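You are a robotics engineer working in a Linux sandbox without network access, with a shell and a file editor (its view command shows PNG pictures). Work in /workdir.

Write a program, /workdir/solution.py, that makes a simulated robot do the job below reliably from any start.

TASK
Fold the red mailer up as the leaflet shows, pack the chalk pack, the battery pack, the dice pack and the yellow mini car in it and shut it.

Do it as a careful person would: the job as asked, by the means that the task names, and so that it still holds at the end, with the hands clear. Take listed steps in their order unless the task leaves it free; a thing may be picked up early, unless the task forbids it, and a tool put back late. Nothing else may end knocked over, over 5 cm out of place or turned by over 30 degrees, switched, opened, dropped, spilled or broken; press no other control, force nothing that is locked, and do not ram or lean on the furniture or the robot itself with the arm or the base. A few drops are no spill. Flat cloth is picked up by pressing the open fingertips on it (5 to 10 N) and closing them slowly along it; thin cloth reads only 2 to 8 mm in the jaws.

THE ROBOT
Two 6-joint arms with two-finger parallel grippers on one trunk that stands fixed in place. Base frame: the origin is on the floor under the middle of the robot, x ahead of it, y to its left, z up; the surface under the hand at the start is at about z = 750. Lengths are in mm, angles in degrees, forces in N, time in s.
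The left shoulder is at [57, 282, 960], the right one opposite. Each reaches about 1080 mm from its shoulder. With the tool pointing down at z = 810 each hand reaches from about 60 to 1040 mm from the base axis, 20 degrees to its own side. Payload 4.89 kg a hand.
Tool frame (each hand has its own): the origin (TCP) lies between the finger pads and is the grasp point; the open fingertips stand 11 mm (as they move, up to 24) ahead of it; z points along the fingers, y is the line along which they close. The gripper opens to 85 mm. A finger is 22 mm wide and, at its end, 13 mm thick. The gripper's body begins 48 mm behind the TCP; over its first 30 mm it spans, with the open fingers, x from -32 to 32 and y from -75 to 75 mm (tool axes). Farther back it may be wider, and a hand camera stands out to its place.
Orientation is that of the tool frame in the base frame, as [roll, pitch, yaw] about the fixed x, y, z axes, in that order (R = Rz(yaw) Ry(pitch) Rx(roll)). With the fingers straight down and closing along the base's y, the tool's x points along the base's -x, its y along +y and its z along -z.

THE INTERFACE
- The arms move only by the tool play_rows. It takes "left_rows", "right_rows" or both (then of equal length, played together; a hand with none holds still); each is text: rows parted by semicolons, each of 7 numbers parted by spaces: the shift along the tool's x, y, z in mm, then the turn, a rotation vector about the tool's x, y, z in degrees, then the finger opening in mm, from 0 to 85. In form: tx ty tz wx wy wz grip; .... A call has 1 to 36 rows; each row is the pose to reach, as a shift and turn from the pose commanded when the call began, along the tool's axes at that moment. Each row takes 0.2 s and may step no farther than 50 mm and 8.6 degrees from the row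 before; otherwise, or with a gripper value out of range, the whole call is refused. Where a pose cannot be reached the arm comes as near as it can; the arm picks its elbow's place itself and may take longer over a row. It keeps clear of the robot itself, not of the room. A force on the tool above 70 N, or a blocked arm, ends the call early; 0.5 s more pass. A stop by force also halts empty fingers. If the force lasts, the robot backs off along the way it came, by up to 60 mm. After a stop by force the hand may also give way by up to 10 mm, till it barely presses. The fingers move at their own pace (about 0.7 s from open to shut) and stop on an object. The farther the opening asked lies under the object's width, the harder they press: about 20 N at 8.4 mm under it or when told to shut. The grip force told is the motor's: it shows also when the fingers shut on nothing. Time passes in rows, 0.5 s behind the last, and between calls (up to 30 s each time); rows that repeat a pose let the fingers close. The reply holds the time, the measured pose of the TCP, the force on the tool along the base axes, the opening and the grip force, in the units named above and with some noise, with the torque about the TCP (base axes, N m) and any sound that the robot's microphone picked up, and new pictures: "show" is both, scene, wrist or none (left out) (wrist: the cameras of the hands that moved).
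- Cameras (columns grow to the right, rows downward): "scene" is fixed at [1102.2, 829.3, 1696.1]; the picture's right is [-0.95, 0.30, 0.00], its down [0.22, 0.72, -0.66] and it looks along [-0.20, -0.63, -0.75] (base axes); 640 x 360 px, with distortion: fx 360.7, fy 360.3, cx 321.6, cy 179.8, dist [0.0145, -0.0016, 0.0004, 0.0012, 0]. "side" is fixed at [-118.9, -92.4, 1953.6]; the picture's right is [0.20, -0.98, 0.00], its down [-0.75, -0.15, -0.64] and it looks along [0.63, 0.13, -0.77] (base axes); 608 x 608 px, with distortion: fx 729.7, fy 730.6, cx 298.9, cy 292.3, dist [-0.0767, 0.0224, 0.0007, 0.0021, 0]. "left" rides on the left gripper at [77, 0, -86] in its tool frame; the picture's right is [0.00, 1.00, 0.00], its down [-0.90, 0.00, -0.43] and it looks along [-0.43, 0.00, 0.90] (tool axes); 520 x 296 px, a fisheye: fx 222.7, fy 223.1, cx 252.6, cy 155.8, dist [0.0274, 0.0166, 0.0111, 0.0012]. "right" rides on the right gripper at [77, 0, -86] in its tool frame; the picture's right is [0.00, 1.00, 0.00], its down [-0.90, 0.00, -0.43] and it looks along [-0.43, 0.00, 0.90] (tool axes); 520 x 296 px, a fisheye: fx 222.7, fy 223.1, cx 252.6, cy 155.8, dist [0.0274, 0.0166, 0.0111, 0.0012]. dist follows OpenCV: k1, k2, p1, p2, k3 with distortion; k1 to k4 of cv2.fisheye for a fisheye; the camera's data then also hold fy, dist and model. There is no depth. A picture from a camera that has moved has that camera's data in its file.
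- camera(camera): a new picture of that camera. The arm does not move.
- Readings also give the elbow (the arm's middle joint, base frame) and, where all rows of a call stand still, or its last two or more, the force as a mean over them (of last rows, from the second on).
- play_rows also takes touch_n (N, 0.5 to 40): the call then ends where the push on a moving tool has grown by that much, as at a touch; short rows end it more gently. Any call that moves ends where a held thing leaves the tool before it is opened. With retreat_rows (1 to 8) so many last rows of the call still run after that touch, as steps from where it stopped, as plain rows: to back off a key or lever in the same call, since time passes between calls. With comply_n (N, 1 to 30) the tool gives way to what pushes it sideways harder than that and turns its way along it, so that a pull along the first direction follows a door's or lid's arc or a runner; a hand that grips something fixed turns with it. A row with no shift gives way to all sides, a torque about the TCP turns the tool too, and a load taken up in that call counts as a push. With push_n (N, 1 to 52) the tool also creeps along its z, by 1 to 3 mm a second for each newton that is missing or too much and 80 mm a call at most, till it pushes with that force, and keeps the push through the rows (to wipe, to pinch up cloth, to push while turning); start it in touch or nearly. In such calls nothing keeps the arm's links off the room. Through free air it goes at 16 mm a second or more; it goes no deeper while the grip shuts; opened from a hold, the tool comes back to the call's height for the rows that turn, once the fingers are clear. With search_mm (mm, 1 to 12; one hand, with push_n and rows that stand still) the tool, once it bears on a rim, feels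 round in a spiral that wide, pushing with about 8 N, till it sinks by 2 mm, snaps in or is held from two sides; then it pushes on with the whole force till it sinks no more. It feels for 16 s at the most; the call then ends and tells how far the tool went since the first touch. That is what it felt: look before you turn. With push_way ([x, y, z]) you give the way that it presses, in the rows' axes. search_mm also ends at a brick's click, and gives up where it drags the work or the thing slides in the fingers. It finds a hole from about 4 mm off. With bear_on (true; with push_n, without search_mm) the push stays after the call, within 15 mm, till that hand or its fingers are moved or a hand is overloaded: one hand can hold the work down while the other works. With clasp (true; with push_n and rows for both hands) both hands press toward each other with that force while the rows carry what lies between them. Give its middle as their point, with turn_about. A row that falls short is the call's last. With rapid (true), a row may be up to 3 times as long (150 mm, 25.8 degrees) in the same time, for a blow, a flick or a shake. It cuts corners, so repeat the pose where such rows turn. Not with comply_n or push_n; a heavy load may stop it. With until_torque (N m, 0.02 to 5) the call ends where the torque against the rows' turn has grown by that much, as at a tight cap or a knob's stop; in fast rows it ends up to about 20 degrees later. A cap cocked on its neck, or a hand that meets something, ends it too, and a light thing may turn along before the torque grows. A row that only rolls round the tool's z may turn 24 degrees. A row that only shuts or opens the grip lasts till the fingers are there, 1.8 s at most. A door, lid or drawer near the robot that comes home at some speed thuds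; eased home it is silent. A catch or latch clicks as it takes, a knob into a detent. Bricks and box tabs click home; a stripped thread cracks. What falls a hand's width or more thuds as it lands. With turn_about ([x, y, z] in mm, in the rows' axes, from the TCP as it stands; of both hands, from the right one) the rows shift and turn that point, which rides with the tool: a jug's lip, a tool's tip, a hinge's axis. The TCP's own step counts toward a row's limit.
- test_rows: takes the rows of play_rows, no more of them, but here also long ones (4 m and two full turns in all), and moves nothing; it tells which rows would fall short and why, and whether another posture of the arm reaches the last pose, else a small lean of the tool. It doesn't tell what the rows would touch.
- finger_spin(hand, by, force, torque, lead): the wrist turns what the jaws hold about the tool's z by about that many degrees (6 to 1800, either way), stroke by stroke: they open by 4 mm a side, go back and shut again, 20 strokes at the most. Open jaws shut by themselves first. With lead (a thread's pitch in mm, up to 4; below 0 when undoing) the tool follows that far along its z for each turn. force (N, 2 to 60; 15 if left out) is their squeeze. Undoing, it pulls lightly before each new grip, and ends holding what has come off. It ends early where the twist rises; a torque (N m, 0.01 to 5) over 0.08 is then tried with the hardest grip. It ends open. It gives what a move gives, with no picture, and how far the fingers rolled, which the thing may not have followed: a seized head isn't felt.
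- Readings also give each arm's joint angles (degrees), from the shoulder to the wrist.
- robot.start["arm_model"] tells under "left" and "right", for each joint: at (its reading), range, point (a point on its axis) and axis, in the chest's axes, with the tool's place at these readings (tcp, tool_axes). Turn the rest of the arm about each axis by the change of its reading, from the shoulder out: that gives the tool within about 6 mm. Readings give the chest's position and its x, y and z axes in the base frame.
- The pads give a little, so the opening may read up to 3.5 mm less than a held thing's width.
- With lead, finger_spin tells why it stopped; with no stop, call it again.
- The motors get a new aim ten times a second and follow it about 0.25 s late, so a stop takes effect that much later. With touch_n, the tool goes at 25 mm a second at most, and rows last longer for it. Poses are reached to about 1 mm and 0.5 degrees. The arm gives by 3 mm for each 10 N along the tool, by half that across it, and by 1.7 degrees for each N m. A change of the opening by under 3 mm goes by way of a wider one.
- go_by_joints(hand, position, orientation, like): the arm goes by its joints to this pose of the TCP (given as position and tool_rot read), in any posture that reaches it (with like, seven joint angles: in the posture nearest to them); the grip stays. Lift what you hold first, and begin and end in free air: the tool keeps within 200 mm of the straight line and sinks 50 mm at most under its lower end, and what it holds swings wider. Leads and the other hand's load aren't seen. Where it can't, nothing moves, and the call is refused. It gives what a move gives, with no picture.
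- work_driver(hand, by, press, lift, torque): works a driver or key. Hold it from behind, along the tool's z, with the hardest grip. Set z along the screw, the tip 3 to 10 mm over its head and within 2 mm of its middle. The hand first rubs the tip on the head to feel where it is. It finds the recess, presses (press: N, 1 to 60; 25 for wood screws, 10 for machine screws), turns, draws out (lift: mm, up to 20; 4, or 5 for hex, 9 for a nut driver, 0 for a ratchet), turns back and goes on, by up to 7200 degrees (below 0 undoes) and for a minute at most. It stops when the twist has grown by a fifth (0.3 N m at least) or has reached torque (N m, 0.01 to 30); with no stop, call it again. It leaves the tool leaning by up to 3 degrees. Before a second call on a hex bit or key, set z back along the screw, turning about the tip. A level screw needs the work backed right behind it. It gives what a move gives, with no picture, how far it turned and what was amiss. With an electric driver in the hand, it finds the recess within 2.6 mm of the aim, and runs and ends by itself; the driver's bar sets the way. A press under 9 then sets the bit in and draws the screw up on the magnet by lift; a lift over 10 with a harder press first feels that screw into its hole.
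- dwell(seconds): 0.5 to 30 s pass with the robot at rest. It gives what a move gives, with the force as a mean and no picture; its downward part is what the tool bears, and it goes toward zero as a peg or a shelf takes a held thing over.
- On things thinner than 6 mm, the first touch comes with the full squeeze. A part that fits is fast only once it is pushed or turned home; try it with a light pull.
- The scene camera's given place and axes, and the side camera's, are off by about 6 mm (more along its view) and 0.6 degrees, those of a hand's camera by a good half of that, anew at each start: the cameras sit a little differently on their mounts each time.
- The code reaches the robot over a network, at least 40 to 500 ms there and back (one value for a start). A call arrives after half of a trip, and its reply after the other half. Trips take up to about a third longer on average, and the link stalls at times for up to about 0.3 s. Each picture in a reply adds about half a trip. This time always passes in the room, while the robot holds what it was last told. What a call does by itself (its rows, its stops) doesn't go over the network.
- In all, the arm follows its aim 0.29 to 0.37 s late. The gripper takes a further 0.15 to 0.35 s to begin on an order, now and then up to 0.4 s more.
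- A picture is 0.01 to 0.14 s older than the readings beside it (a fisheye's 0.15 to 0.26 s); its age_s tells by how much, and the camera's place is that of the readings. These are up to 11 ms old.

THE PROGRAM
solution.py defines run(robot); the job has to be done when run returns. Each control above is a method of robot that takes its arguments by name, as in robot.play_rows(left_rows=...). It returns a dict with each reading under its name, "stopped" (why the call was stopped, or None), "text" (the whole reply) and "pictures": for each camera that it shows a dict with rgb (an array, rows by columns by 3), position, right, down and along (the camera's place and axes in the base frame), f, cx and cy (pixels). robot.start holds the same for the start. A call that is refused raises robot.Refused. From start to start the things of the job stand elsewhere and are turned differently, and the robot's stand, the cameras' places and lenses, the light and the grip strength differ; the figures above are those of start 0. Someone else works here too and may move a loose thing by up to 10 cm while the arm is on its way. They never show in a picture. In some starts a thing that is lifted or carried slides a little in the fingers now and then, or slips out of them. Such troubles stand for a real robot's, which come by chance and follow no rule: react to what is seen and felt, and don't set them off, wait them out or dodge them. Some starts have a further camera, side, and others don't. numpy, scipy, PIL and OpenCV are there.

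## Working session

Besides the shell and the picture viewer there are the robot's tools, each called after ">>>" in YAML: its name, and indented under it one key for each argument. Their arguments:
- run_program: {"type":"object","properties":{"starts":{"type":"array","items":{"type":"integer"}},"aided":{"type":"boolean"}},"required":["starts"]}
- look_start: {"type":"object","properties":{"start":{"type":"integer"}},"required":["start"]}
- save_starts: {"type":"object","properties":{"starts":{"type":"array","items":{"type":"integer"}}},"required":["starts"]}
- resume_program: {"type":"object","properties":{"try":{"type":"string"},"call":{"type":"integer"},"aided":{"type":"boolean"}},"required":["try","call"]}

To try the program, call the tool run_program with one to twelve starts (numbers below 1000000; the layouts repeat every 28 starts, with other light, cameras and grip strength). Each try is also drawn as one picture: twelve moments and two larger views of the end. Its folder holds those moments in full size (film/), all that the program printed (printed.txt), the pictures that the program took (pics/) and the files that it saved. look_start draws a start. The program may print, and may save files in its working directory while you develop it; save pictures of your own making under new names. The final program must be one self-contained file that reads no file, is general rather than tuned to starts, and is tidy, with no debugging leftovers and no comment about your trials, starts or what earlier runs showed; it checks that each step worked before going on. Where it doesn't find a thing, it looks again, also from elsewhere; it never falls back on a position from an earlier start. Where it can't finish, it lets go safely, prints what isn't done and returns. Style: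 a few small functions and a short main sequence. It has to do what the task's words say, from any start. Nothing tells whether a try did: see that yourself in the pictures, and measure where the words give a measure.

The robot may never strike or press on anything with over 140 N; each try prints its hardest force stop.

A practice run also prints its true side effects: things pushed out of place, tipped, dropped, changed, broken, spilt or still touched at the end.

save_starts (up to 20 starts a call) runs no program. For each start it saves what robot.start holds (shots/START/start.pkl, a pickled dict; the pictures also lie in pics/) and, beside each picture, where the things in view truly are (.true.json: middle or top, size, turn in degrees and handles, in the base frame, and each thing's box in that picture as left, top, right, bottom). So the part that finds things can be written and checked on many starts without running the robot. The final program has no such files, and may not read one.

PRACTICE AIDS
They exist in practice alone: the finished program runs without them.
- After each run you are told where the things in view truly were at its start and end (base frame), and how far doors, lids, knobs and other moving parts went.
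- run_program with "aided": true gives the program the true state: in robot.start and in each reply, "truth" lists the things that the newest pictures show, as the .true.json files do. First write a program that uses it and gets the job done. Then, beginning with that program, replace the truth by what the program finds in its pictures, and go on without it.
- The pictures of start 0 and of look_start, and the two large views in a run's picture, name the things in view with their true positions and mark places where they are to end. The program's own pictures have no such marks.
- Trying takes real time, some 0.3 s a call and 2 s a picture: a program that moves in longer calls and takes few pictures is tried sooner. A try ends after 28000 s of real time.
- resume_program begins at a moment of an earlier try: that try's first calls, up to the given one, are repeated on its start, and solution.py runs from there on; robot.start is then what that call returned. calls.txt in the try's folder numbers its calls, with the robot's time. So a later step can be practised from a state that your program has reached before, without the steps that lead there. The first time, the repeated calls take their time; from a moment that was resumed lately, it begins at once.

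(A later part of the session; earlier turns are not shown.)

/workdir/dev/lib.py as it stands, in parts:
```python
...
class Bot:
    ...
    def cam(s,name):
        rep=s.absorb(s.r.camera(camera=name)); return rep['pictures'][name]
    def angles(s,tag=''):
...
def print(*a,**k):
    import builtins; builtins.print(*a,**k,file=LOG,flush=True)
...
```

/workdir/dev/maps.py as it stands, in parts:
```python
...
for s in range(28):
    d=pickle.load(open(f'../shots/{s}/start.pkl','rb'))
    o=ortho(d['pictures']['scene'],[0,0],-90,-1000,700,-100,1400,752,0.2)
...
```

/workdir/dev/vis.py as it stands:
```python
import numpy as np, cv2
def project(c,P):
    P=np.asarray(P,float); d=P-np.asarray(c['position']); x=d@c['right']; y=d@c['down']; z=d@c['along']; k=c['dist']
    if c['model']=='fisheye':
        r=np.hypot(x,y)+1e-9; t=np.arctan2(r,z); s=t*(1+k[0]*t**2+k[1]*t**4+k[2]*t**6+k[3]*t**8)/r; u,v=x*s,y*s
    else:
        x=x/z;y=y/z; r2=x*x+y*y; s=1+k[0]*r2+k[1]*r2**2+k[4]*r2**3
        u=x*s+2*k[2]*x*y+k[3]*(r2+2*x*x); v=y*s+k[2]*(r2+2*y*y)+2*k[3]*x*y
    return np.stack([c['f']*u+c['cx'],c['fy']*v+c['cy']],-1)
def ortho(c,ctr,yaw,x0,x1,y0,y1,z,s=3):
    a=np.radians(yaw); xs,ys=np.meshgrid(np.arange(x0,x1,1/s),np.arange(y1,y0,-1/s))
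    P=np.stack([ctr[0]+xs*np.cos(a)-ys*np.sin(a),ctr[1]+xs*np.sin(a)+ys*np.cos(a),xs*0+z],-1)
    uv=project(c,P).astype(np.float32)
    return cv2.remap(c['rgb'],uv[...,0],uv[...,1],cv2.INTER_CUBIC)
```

View /workdir/pics/s.png

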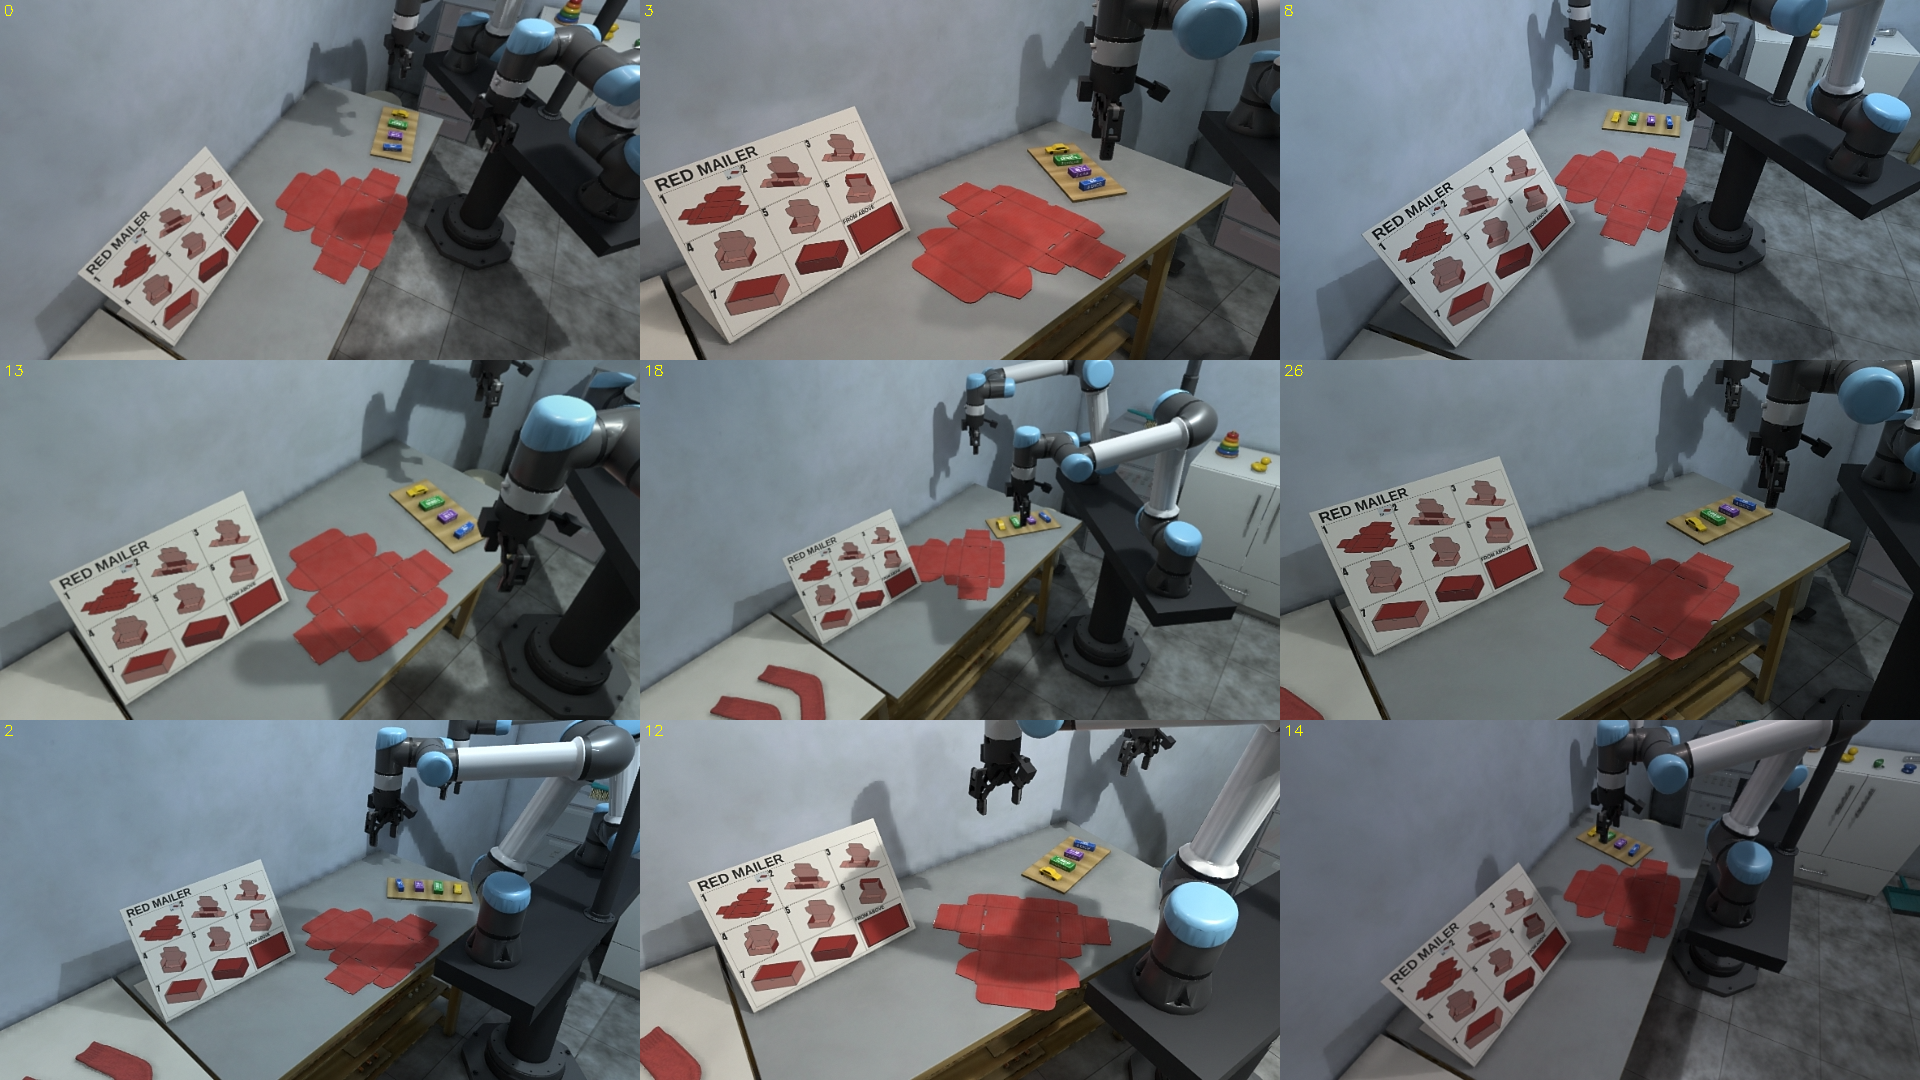

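```bash
mkdir -p /workdir/src; cd /workdir/src; cat > /workdir/dev/room0.py <<'E'
import pickle,json,glob,numpy as np,cv2
from vis import *
def rays(c,uv):
    p=((np.asarray(uv,float)-[c['cx'],c['cy']])/[c['f'],c['fy']]).reshape(-1,1,2); k=np.array(c['dist'],float)
    q=(cv2.fisheye.undistortPoints(p,np.eye(3),k) if c['model']=='fisheye' else cv2.undistortPoints(p,np.eye(3),k))[:,0]
    return np.c_[q,np.ones(len(q))]@np.array([c['right'],c['down'],c['along']])
def onplane(c,uv,z):
    d=rays(c,uv); o=np.array(c['position']); return o+d*((z-o[2])/d[:,2])[:,None]
T=[]
for s in range(28):
    d=pickle.load(open(f'../shots/{s}/start.pkl','rb')); c=d['pictures']['scene']; im=cv2.GaussianBlur(c['rgb'],(0,0),.7).astype(float)+1
    r,g,b=im.transpose(2,0,1); red=((r>1.5*g)&(r>1.4*b)&(r>30)).astype(np.uint8)
    n,lab,stt,cen=cv2.connectedComponentsWithStats(red); k=1+np.argmax(stt[1:,4]); m=(lab==k).astype(np.uint8)
    ring=(cv2.dilate(m,np.ones((13,13)))>0)&(cv2.dilate(m,np.ones((7,7)))==0); tab=np.median(im[ring],0)
    rel=im/tab; paper=((rel[...,0]>1.15)&(rel[...,0]/rel[...,2]>1.06)&(abs(rel[...,0]/rel[...,1]-1.05)<.12)).astype(np.uint8)
    cnt,_=cv2.findContours(paper,cv2.RETR_EXTERNAL,cv2.CHAIN_APPROX_NONE); fill=np.zeros_like(paper); cv2.drawContours(fill,cnt,-1,1,-1)
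    fill=cv2.morphologyEx(fill,cv2.MORPH_OPEN,cv2.getStructuringElement(2,(5,5)))
    n2,l2=cv2.connectedComponents(fill); votes=np.bincount([l2[int(y),int(x)] for (x,y),a in zip(cen[1:],stt[1:,4]) if a>15],minlength=n2); k2=1+np.argmax(votes[1:])
    hull=cv2.convexHull(np.argwhere(l2==k2)[:,::-1].astype(np.float32)); quad=cv2.approxPolyN(hull,4)[0] if hasattr(cv2,'approxPolyN') else None
    D=rays(c,quad); o=np.array(c['position']); G=onplane(c,quad,750); best=None
    for i in range(4):
        a,bb=G[i],G[(i+1)%4]; e=(bb-a)/np.linalg.norm(bb-a)
        cc=o+D[(i+2)%4]*((bb-o)@e/(D[(i+2)%4]@e)); dd=o+D[(i+3)%4]*((a-o)@e/(D[(i+3)%4]@e))
        err=np.linalg.norm((cc-bb)-(dd-a))+1e4*(min(cc[2],dd[2])<800)
        if best is None or err<best[0]: best=(err,a,bb,(cc-bb+dd-a)/2)
    err,a,bb,up=best; e=(bb-a)/np.linalg.norm(bb-a); nrm=np.array([-e[1],e[0],0]); 
    if nrm@(a-o)<0: nrm=-nrm; a,bb=bb,a; e=-e
    print(s,'err %.0f'%err,'right end',bb[:2].round(),'len %.0f'%np.linalg.norm(bb-a),'dir %.1f'%np.degrees(np.arctan2(e[1],e[0])),'up',round(up@nrm),round(up[2]),votes[k2],tab.round())
    O=ortho(c,bb,np.degrees(np.arctan2(e[1],e[0])),-600,1100,-500,400,750,.2); O=np.clip(O*(120/tab),0,255).astype(np.uint8); cv2.putText(O,str(s),(3,15),0,.5,(255,255,0)); O[80,::4]=255; O[::4,120]=255; T.append(O)
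T+=[T[0]*0]*2
cv2.imwrite('../pics/s.png',np.vstack([np.hstack(T[i*5:i*5+5]) for i in range(6)])[...,::-1]); print(cv2.__version__)
E
cd ../dev; python3 room0.py
```

```text
0 err 16 right end [1083.  144.] len 421 dir -132.9 up 146 262 8 [135. 141. 142.]
1 err 24 right end [941. 141.] len 429 dir -134.6 up 145 266 10 [102. 106. 100.]
2 err 18 right end [513. 754.] len 432 dir -92.7 up 151 262 6 [110. 124. 130.]
3 err 10135 right end [1155.   34.] len 452 dir 125.3 up 137 47 3 [138. 136. 133.]
4 err 4 right end [935. 287.] len 430 dir -141.0 up 154 260 8 [120. 129. 131.]
5 err 6 right end [1008.   89.] len 423 dir -126.7 up 153 256 10 [153. 162. 160.]
6 err 9 right end [1059.   26.] len 419 dir -134.3 up 151 257 8 [124. 134. 136.]
7 err 11 right end [1027.  181.] len 435 dir -126.1 up 155 259 8 [119. 125. 126.]
8 err 10584 right end [905.  80.] len 448 dir 87.3 up -545 -256 2 [134. 146. 153.]
9 err 21 right end [935. 162.] len 428 dir -133.9 up 148 261 10 [121. 124. 120.]
10 err 8 right end [1081.   84.] len 417 dir -129.2 up 151 255 8 [106. 117. 128.]
11 err 17 right end [556. 758.] len 426 dir -93.3 up 149 264 11 [ 99. 105. 107.]
12 err 26 right end [567. 758.] len 426 dir -83.2 up 145 267 10 [105. 110. 111.]
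13 err 12 right end [1055.  266.] len 418 dir -138.2 up 147 258 10 [134. 143. 142.]
14 err 1142 right end [503. 983.] len 148 dir -106.6 up -111 482 3 [88. 89. 90.]
15 err 10 right end [1004.  207.] len 423 dir -134.0 up 165 243 6 [142. 164. 176.]
16 err 30 right end [1015.   92.] len 417 dir -130.8 up 142 259 10 [131. 137. 131.]
17 err 1 right end [921. 242.] len 419 dir -140.5 up 150 255 8 [124. 130. 135.]
18 err 29 right end [926. 253.] len 427 dir -142.9 up 153 254 5 [125. 136. 137.]
19 err 3 right end [927. 179.] len 422 dir -149.1 up 148 263 7 [102. 113. 123.]
20 err 0 right end [1018.   58.] len 422 dir -132.8 up 150 258 10 [122. 124. 123.]
21 err 5 right end [955. 240.] len 433 dir -136.5 up 156 259 7 [173. 186. 191.]
22 err 9 right end [920. 137.] len 423 dir -137.7 up 154 255 8 [128. 133. 135.]
23 err 65 right end [969. 297.] len 421 dir -139.7 up 133 278 7 [130. 143. 158.]
24 err 12 right end [976. 190.] len 424 dir -136.0 up 149 261 9 [118. 129. 133.]
25 err 53 right end [1028.  184.] len 423 dir -137.9 up 151 260 9 [160. 160. 156.]
26 err 17 right end [1052.  157.] len 419 dir -130.2 up 145 259 11 [107. 115. 117.]
27 err 10 right end [973. 213.] len 421 dir -134.1 up 153 257 8 [187. 215. 229.]
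4.12.0
```

View /workdir/pics/s.png

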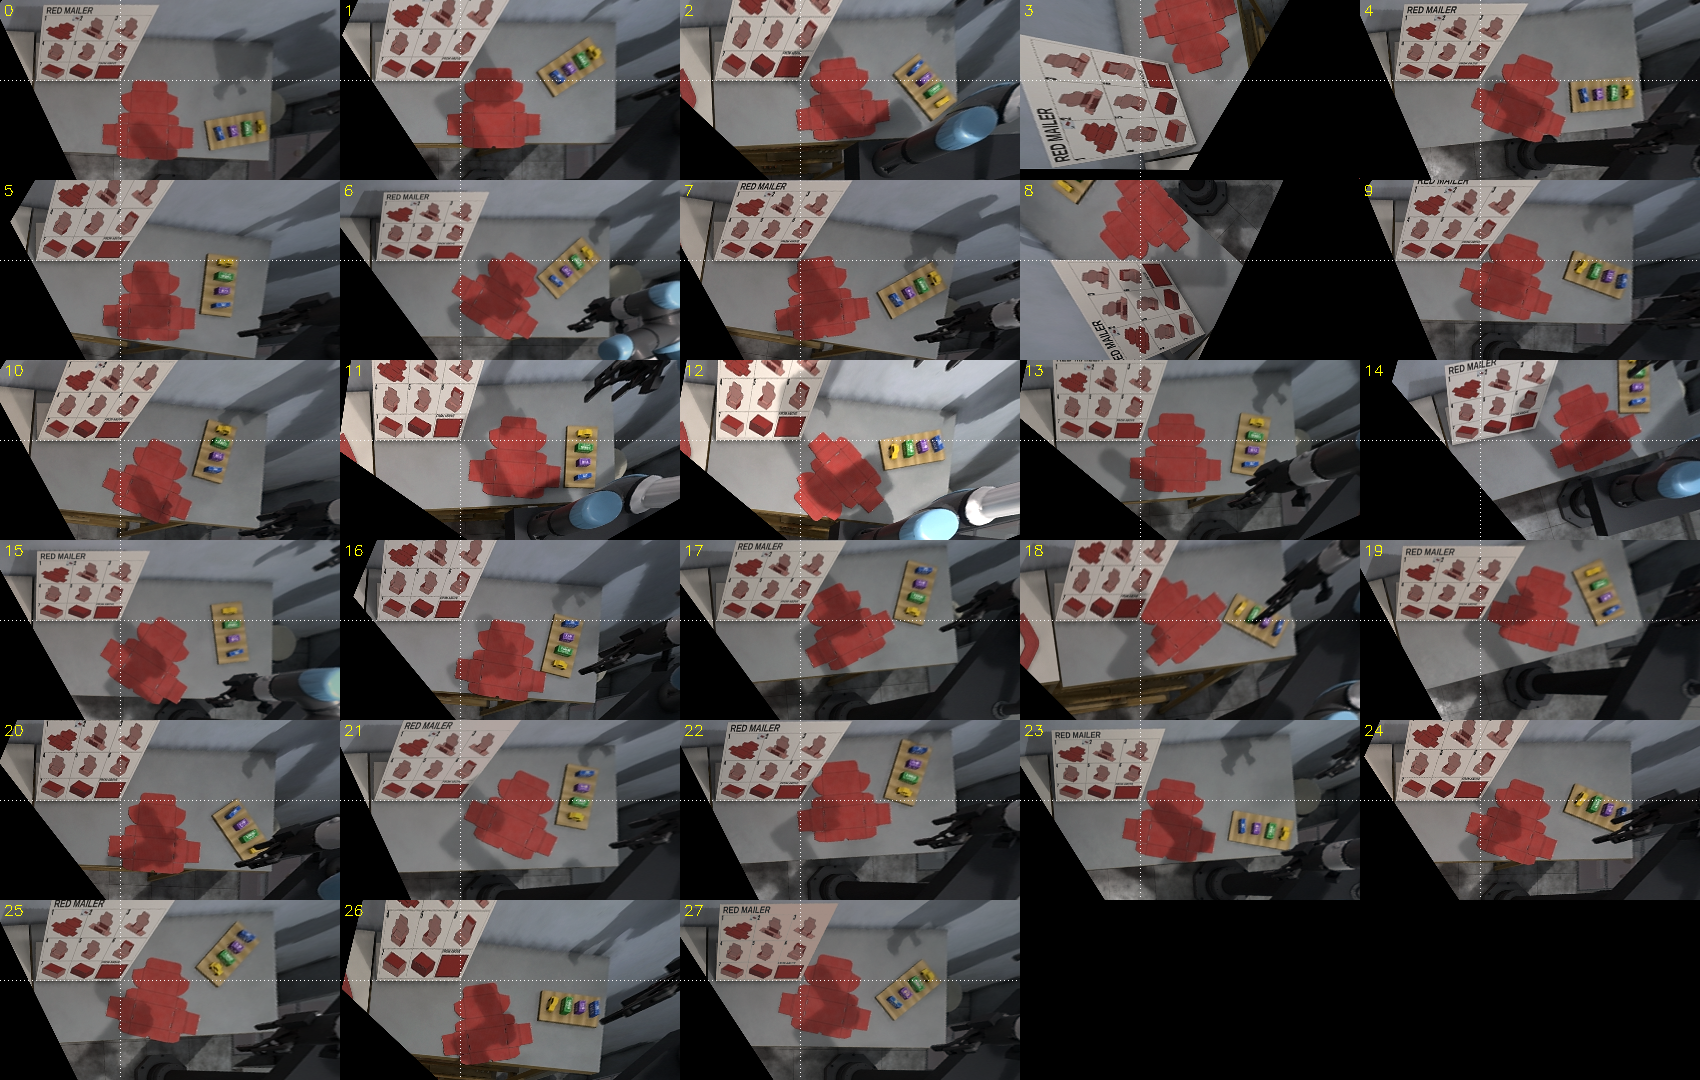

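```bash
cd /workdir/runs; grep -n -E "reach|ear |\|" 038_start19/log.txt | head -20; awk '$1>245 && $1<290' 038_start19/trace.txt | cut -c1-170; ls 038_start19/pics | grep png | sed -n '24,50p' | tr '\n' ' '; grep -h "^rest" 03[012]*/log.txt 03[012]*/printed.txt 2>/dev/null | grep -E "(r|l)ow=[1-9]" | head
```

```text
16:ear r tip [ 77.1 -27.5  15.4] F [-0.1  1.5  1.4] g 0.2 14.2 t 158.5
17:ear r tip [79.1 27.3 14.6] F [0.9 0.2 0.5] g 0.2 14.3 t 172.1
24:   | heard: click, click
28:ear l tip [-80.7 -30.3  10.2] F [-8.5  3.6  0.4] g 0.0 16.6 t 243.4
29:ear l tip [-77.2  26.9   9.6] F [-2.1  0.2  2.8] g 0.0 16.1 t 257.9
39:   | right hand out of reach, approached as far as the arm can: row 6 (row 6: joint 3 at its end (1 is at the shoulder); short by 6.0 mm and 1.0 degrees)
52:   | left hand out of reach, approached as far as the arm can: row 7 (row 7: joint 3 at its end (1 is at the shoulder); short by 19.0 mm and 4.0 degrees)
252.4 L [623.5 331.  875.2] [ 0.2 -1.1 -0.7] R [638.2  37.7 777.4] [-4.8 -2.9 39.1] 
257.9 L [679.4 190.3 777.6] [0.2 2.1 2.8] R [638.1  37.9 777.3] [-5.1 -4.5 40.7] 
266.0 L [680.3 332.  872. ] [ 0.2 -0.3  0.2] R [638.3  38.1 777.4] [-4.3 -4.5 38.2] 
268.5 L [659.8 291.4 773.5] [-0.6 -0.3  0.3] R [638.4  38.1 777.4] [-5.1 -4.6 39.1] 
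269.6 L [661.6 290.7 761.6] [-0.7  0.1 -0.2] R [638.4  38.2 777.4] [-4.4 -4.9 38.8] 
271.7 L [661.2 290.4 760.6] [-0.7  0.3  4.5] R [638.6  38.  777.8] [-2.8 -4.1 37.7] 
273.7 L [661.  282.9 759.5] [-0.4  0.8  2.1] R [638.6  38.  777.8] [-3.4 -3.5 38.2] stopped in row 7 (left hand): the force on the tool changed by as much as was asked; t
274.8 L [661.6 281.7 759.7] [-0.1 12.8  1.6] R [638.6  38.  777.8] [-3.3 -3.9 38.5] 
276.0 L [661.7 281.5 759.9] [ 0.  15.1  2.1] R [638.7  38.  777.8] [-3.1 -5.  38.2] 
278.1 L [661.  267.3 797.8] [0.6 7.6 4.6] R [638.7  37.8 777.8] [-2.5 -4.5 38.6] 
281.0 L [660.7 295.4 805. ] [ 0.1 -0.8 -0.5] R [638.8  37.9 777.8] [-3.4 -4.7 39.7] 
282.6 L [664.5 294.  778.9] [-0.1 -1.   0.6] R [638.8  37.9 777.8] [-2.7 -4.3 38.1] 
284.5 L [664.6 293.4 772.2] [ 0.6 -0.3 -0.2] R [638.8  37.9 777.8] [-3.7 -4.3 38.6] 
288.7 L [660.1 172.5 890.8] [-0.7  0.3  1. ] R [638.9  38.  777.8] [-2.3 -3.2 38.4] 
092_right.png 093_scene.png 094_side.png 099_right.png 100_scene.png 101_side.png 110_scene.png 112_scene.png 116_scene.png 118_scene.png 123_scene.png 124_side.png 135_scene.png 136_side.png 143_left.png 144_scene.png 145_side.png 150_left.png 151_scene.png 152_side.png 160_scene.png 162_scene.png 166_scene.png 168_scene.png 172_scene.png 173_side.png 183_scene.png rest bw=86 fw=83 liw=-0 l=-16 rbe=87 rfe=88 riw=41 rlw=1 row=49 rwt=55 643.0 131.0 751.0 -85.0 0
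rest bw=87 fw=83 liw=-0 llw=-0 rbe=87 rfe=88 riw=41 rlw=1 row=48 rwt=55 641.0 131.0 751.0 -84.0 0
rest bw=87 fw=83 liw=0 low=-0 lwt=6 rbe=87 rfe=88 riw=41 row=48 rwt=55 642.0 132.0 751.0 -84.0 0
rest bw=87 fw=83 liw=1 llw=-0 lwt=8 rbe=87 rfe=88 riw=41 row=48 rwt=55 642.0 132.0 751.0 -84.0 0
```

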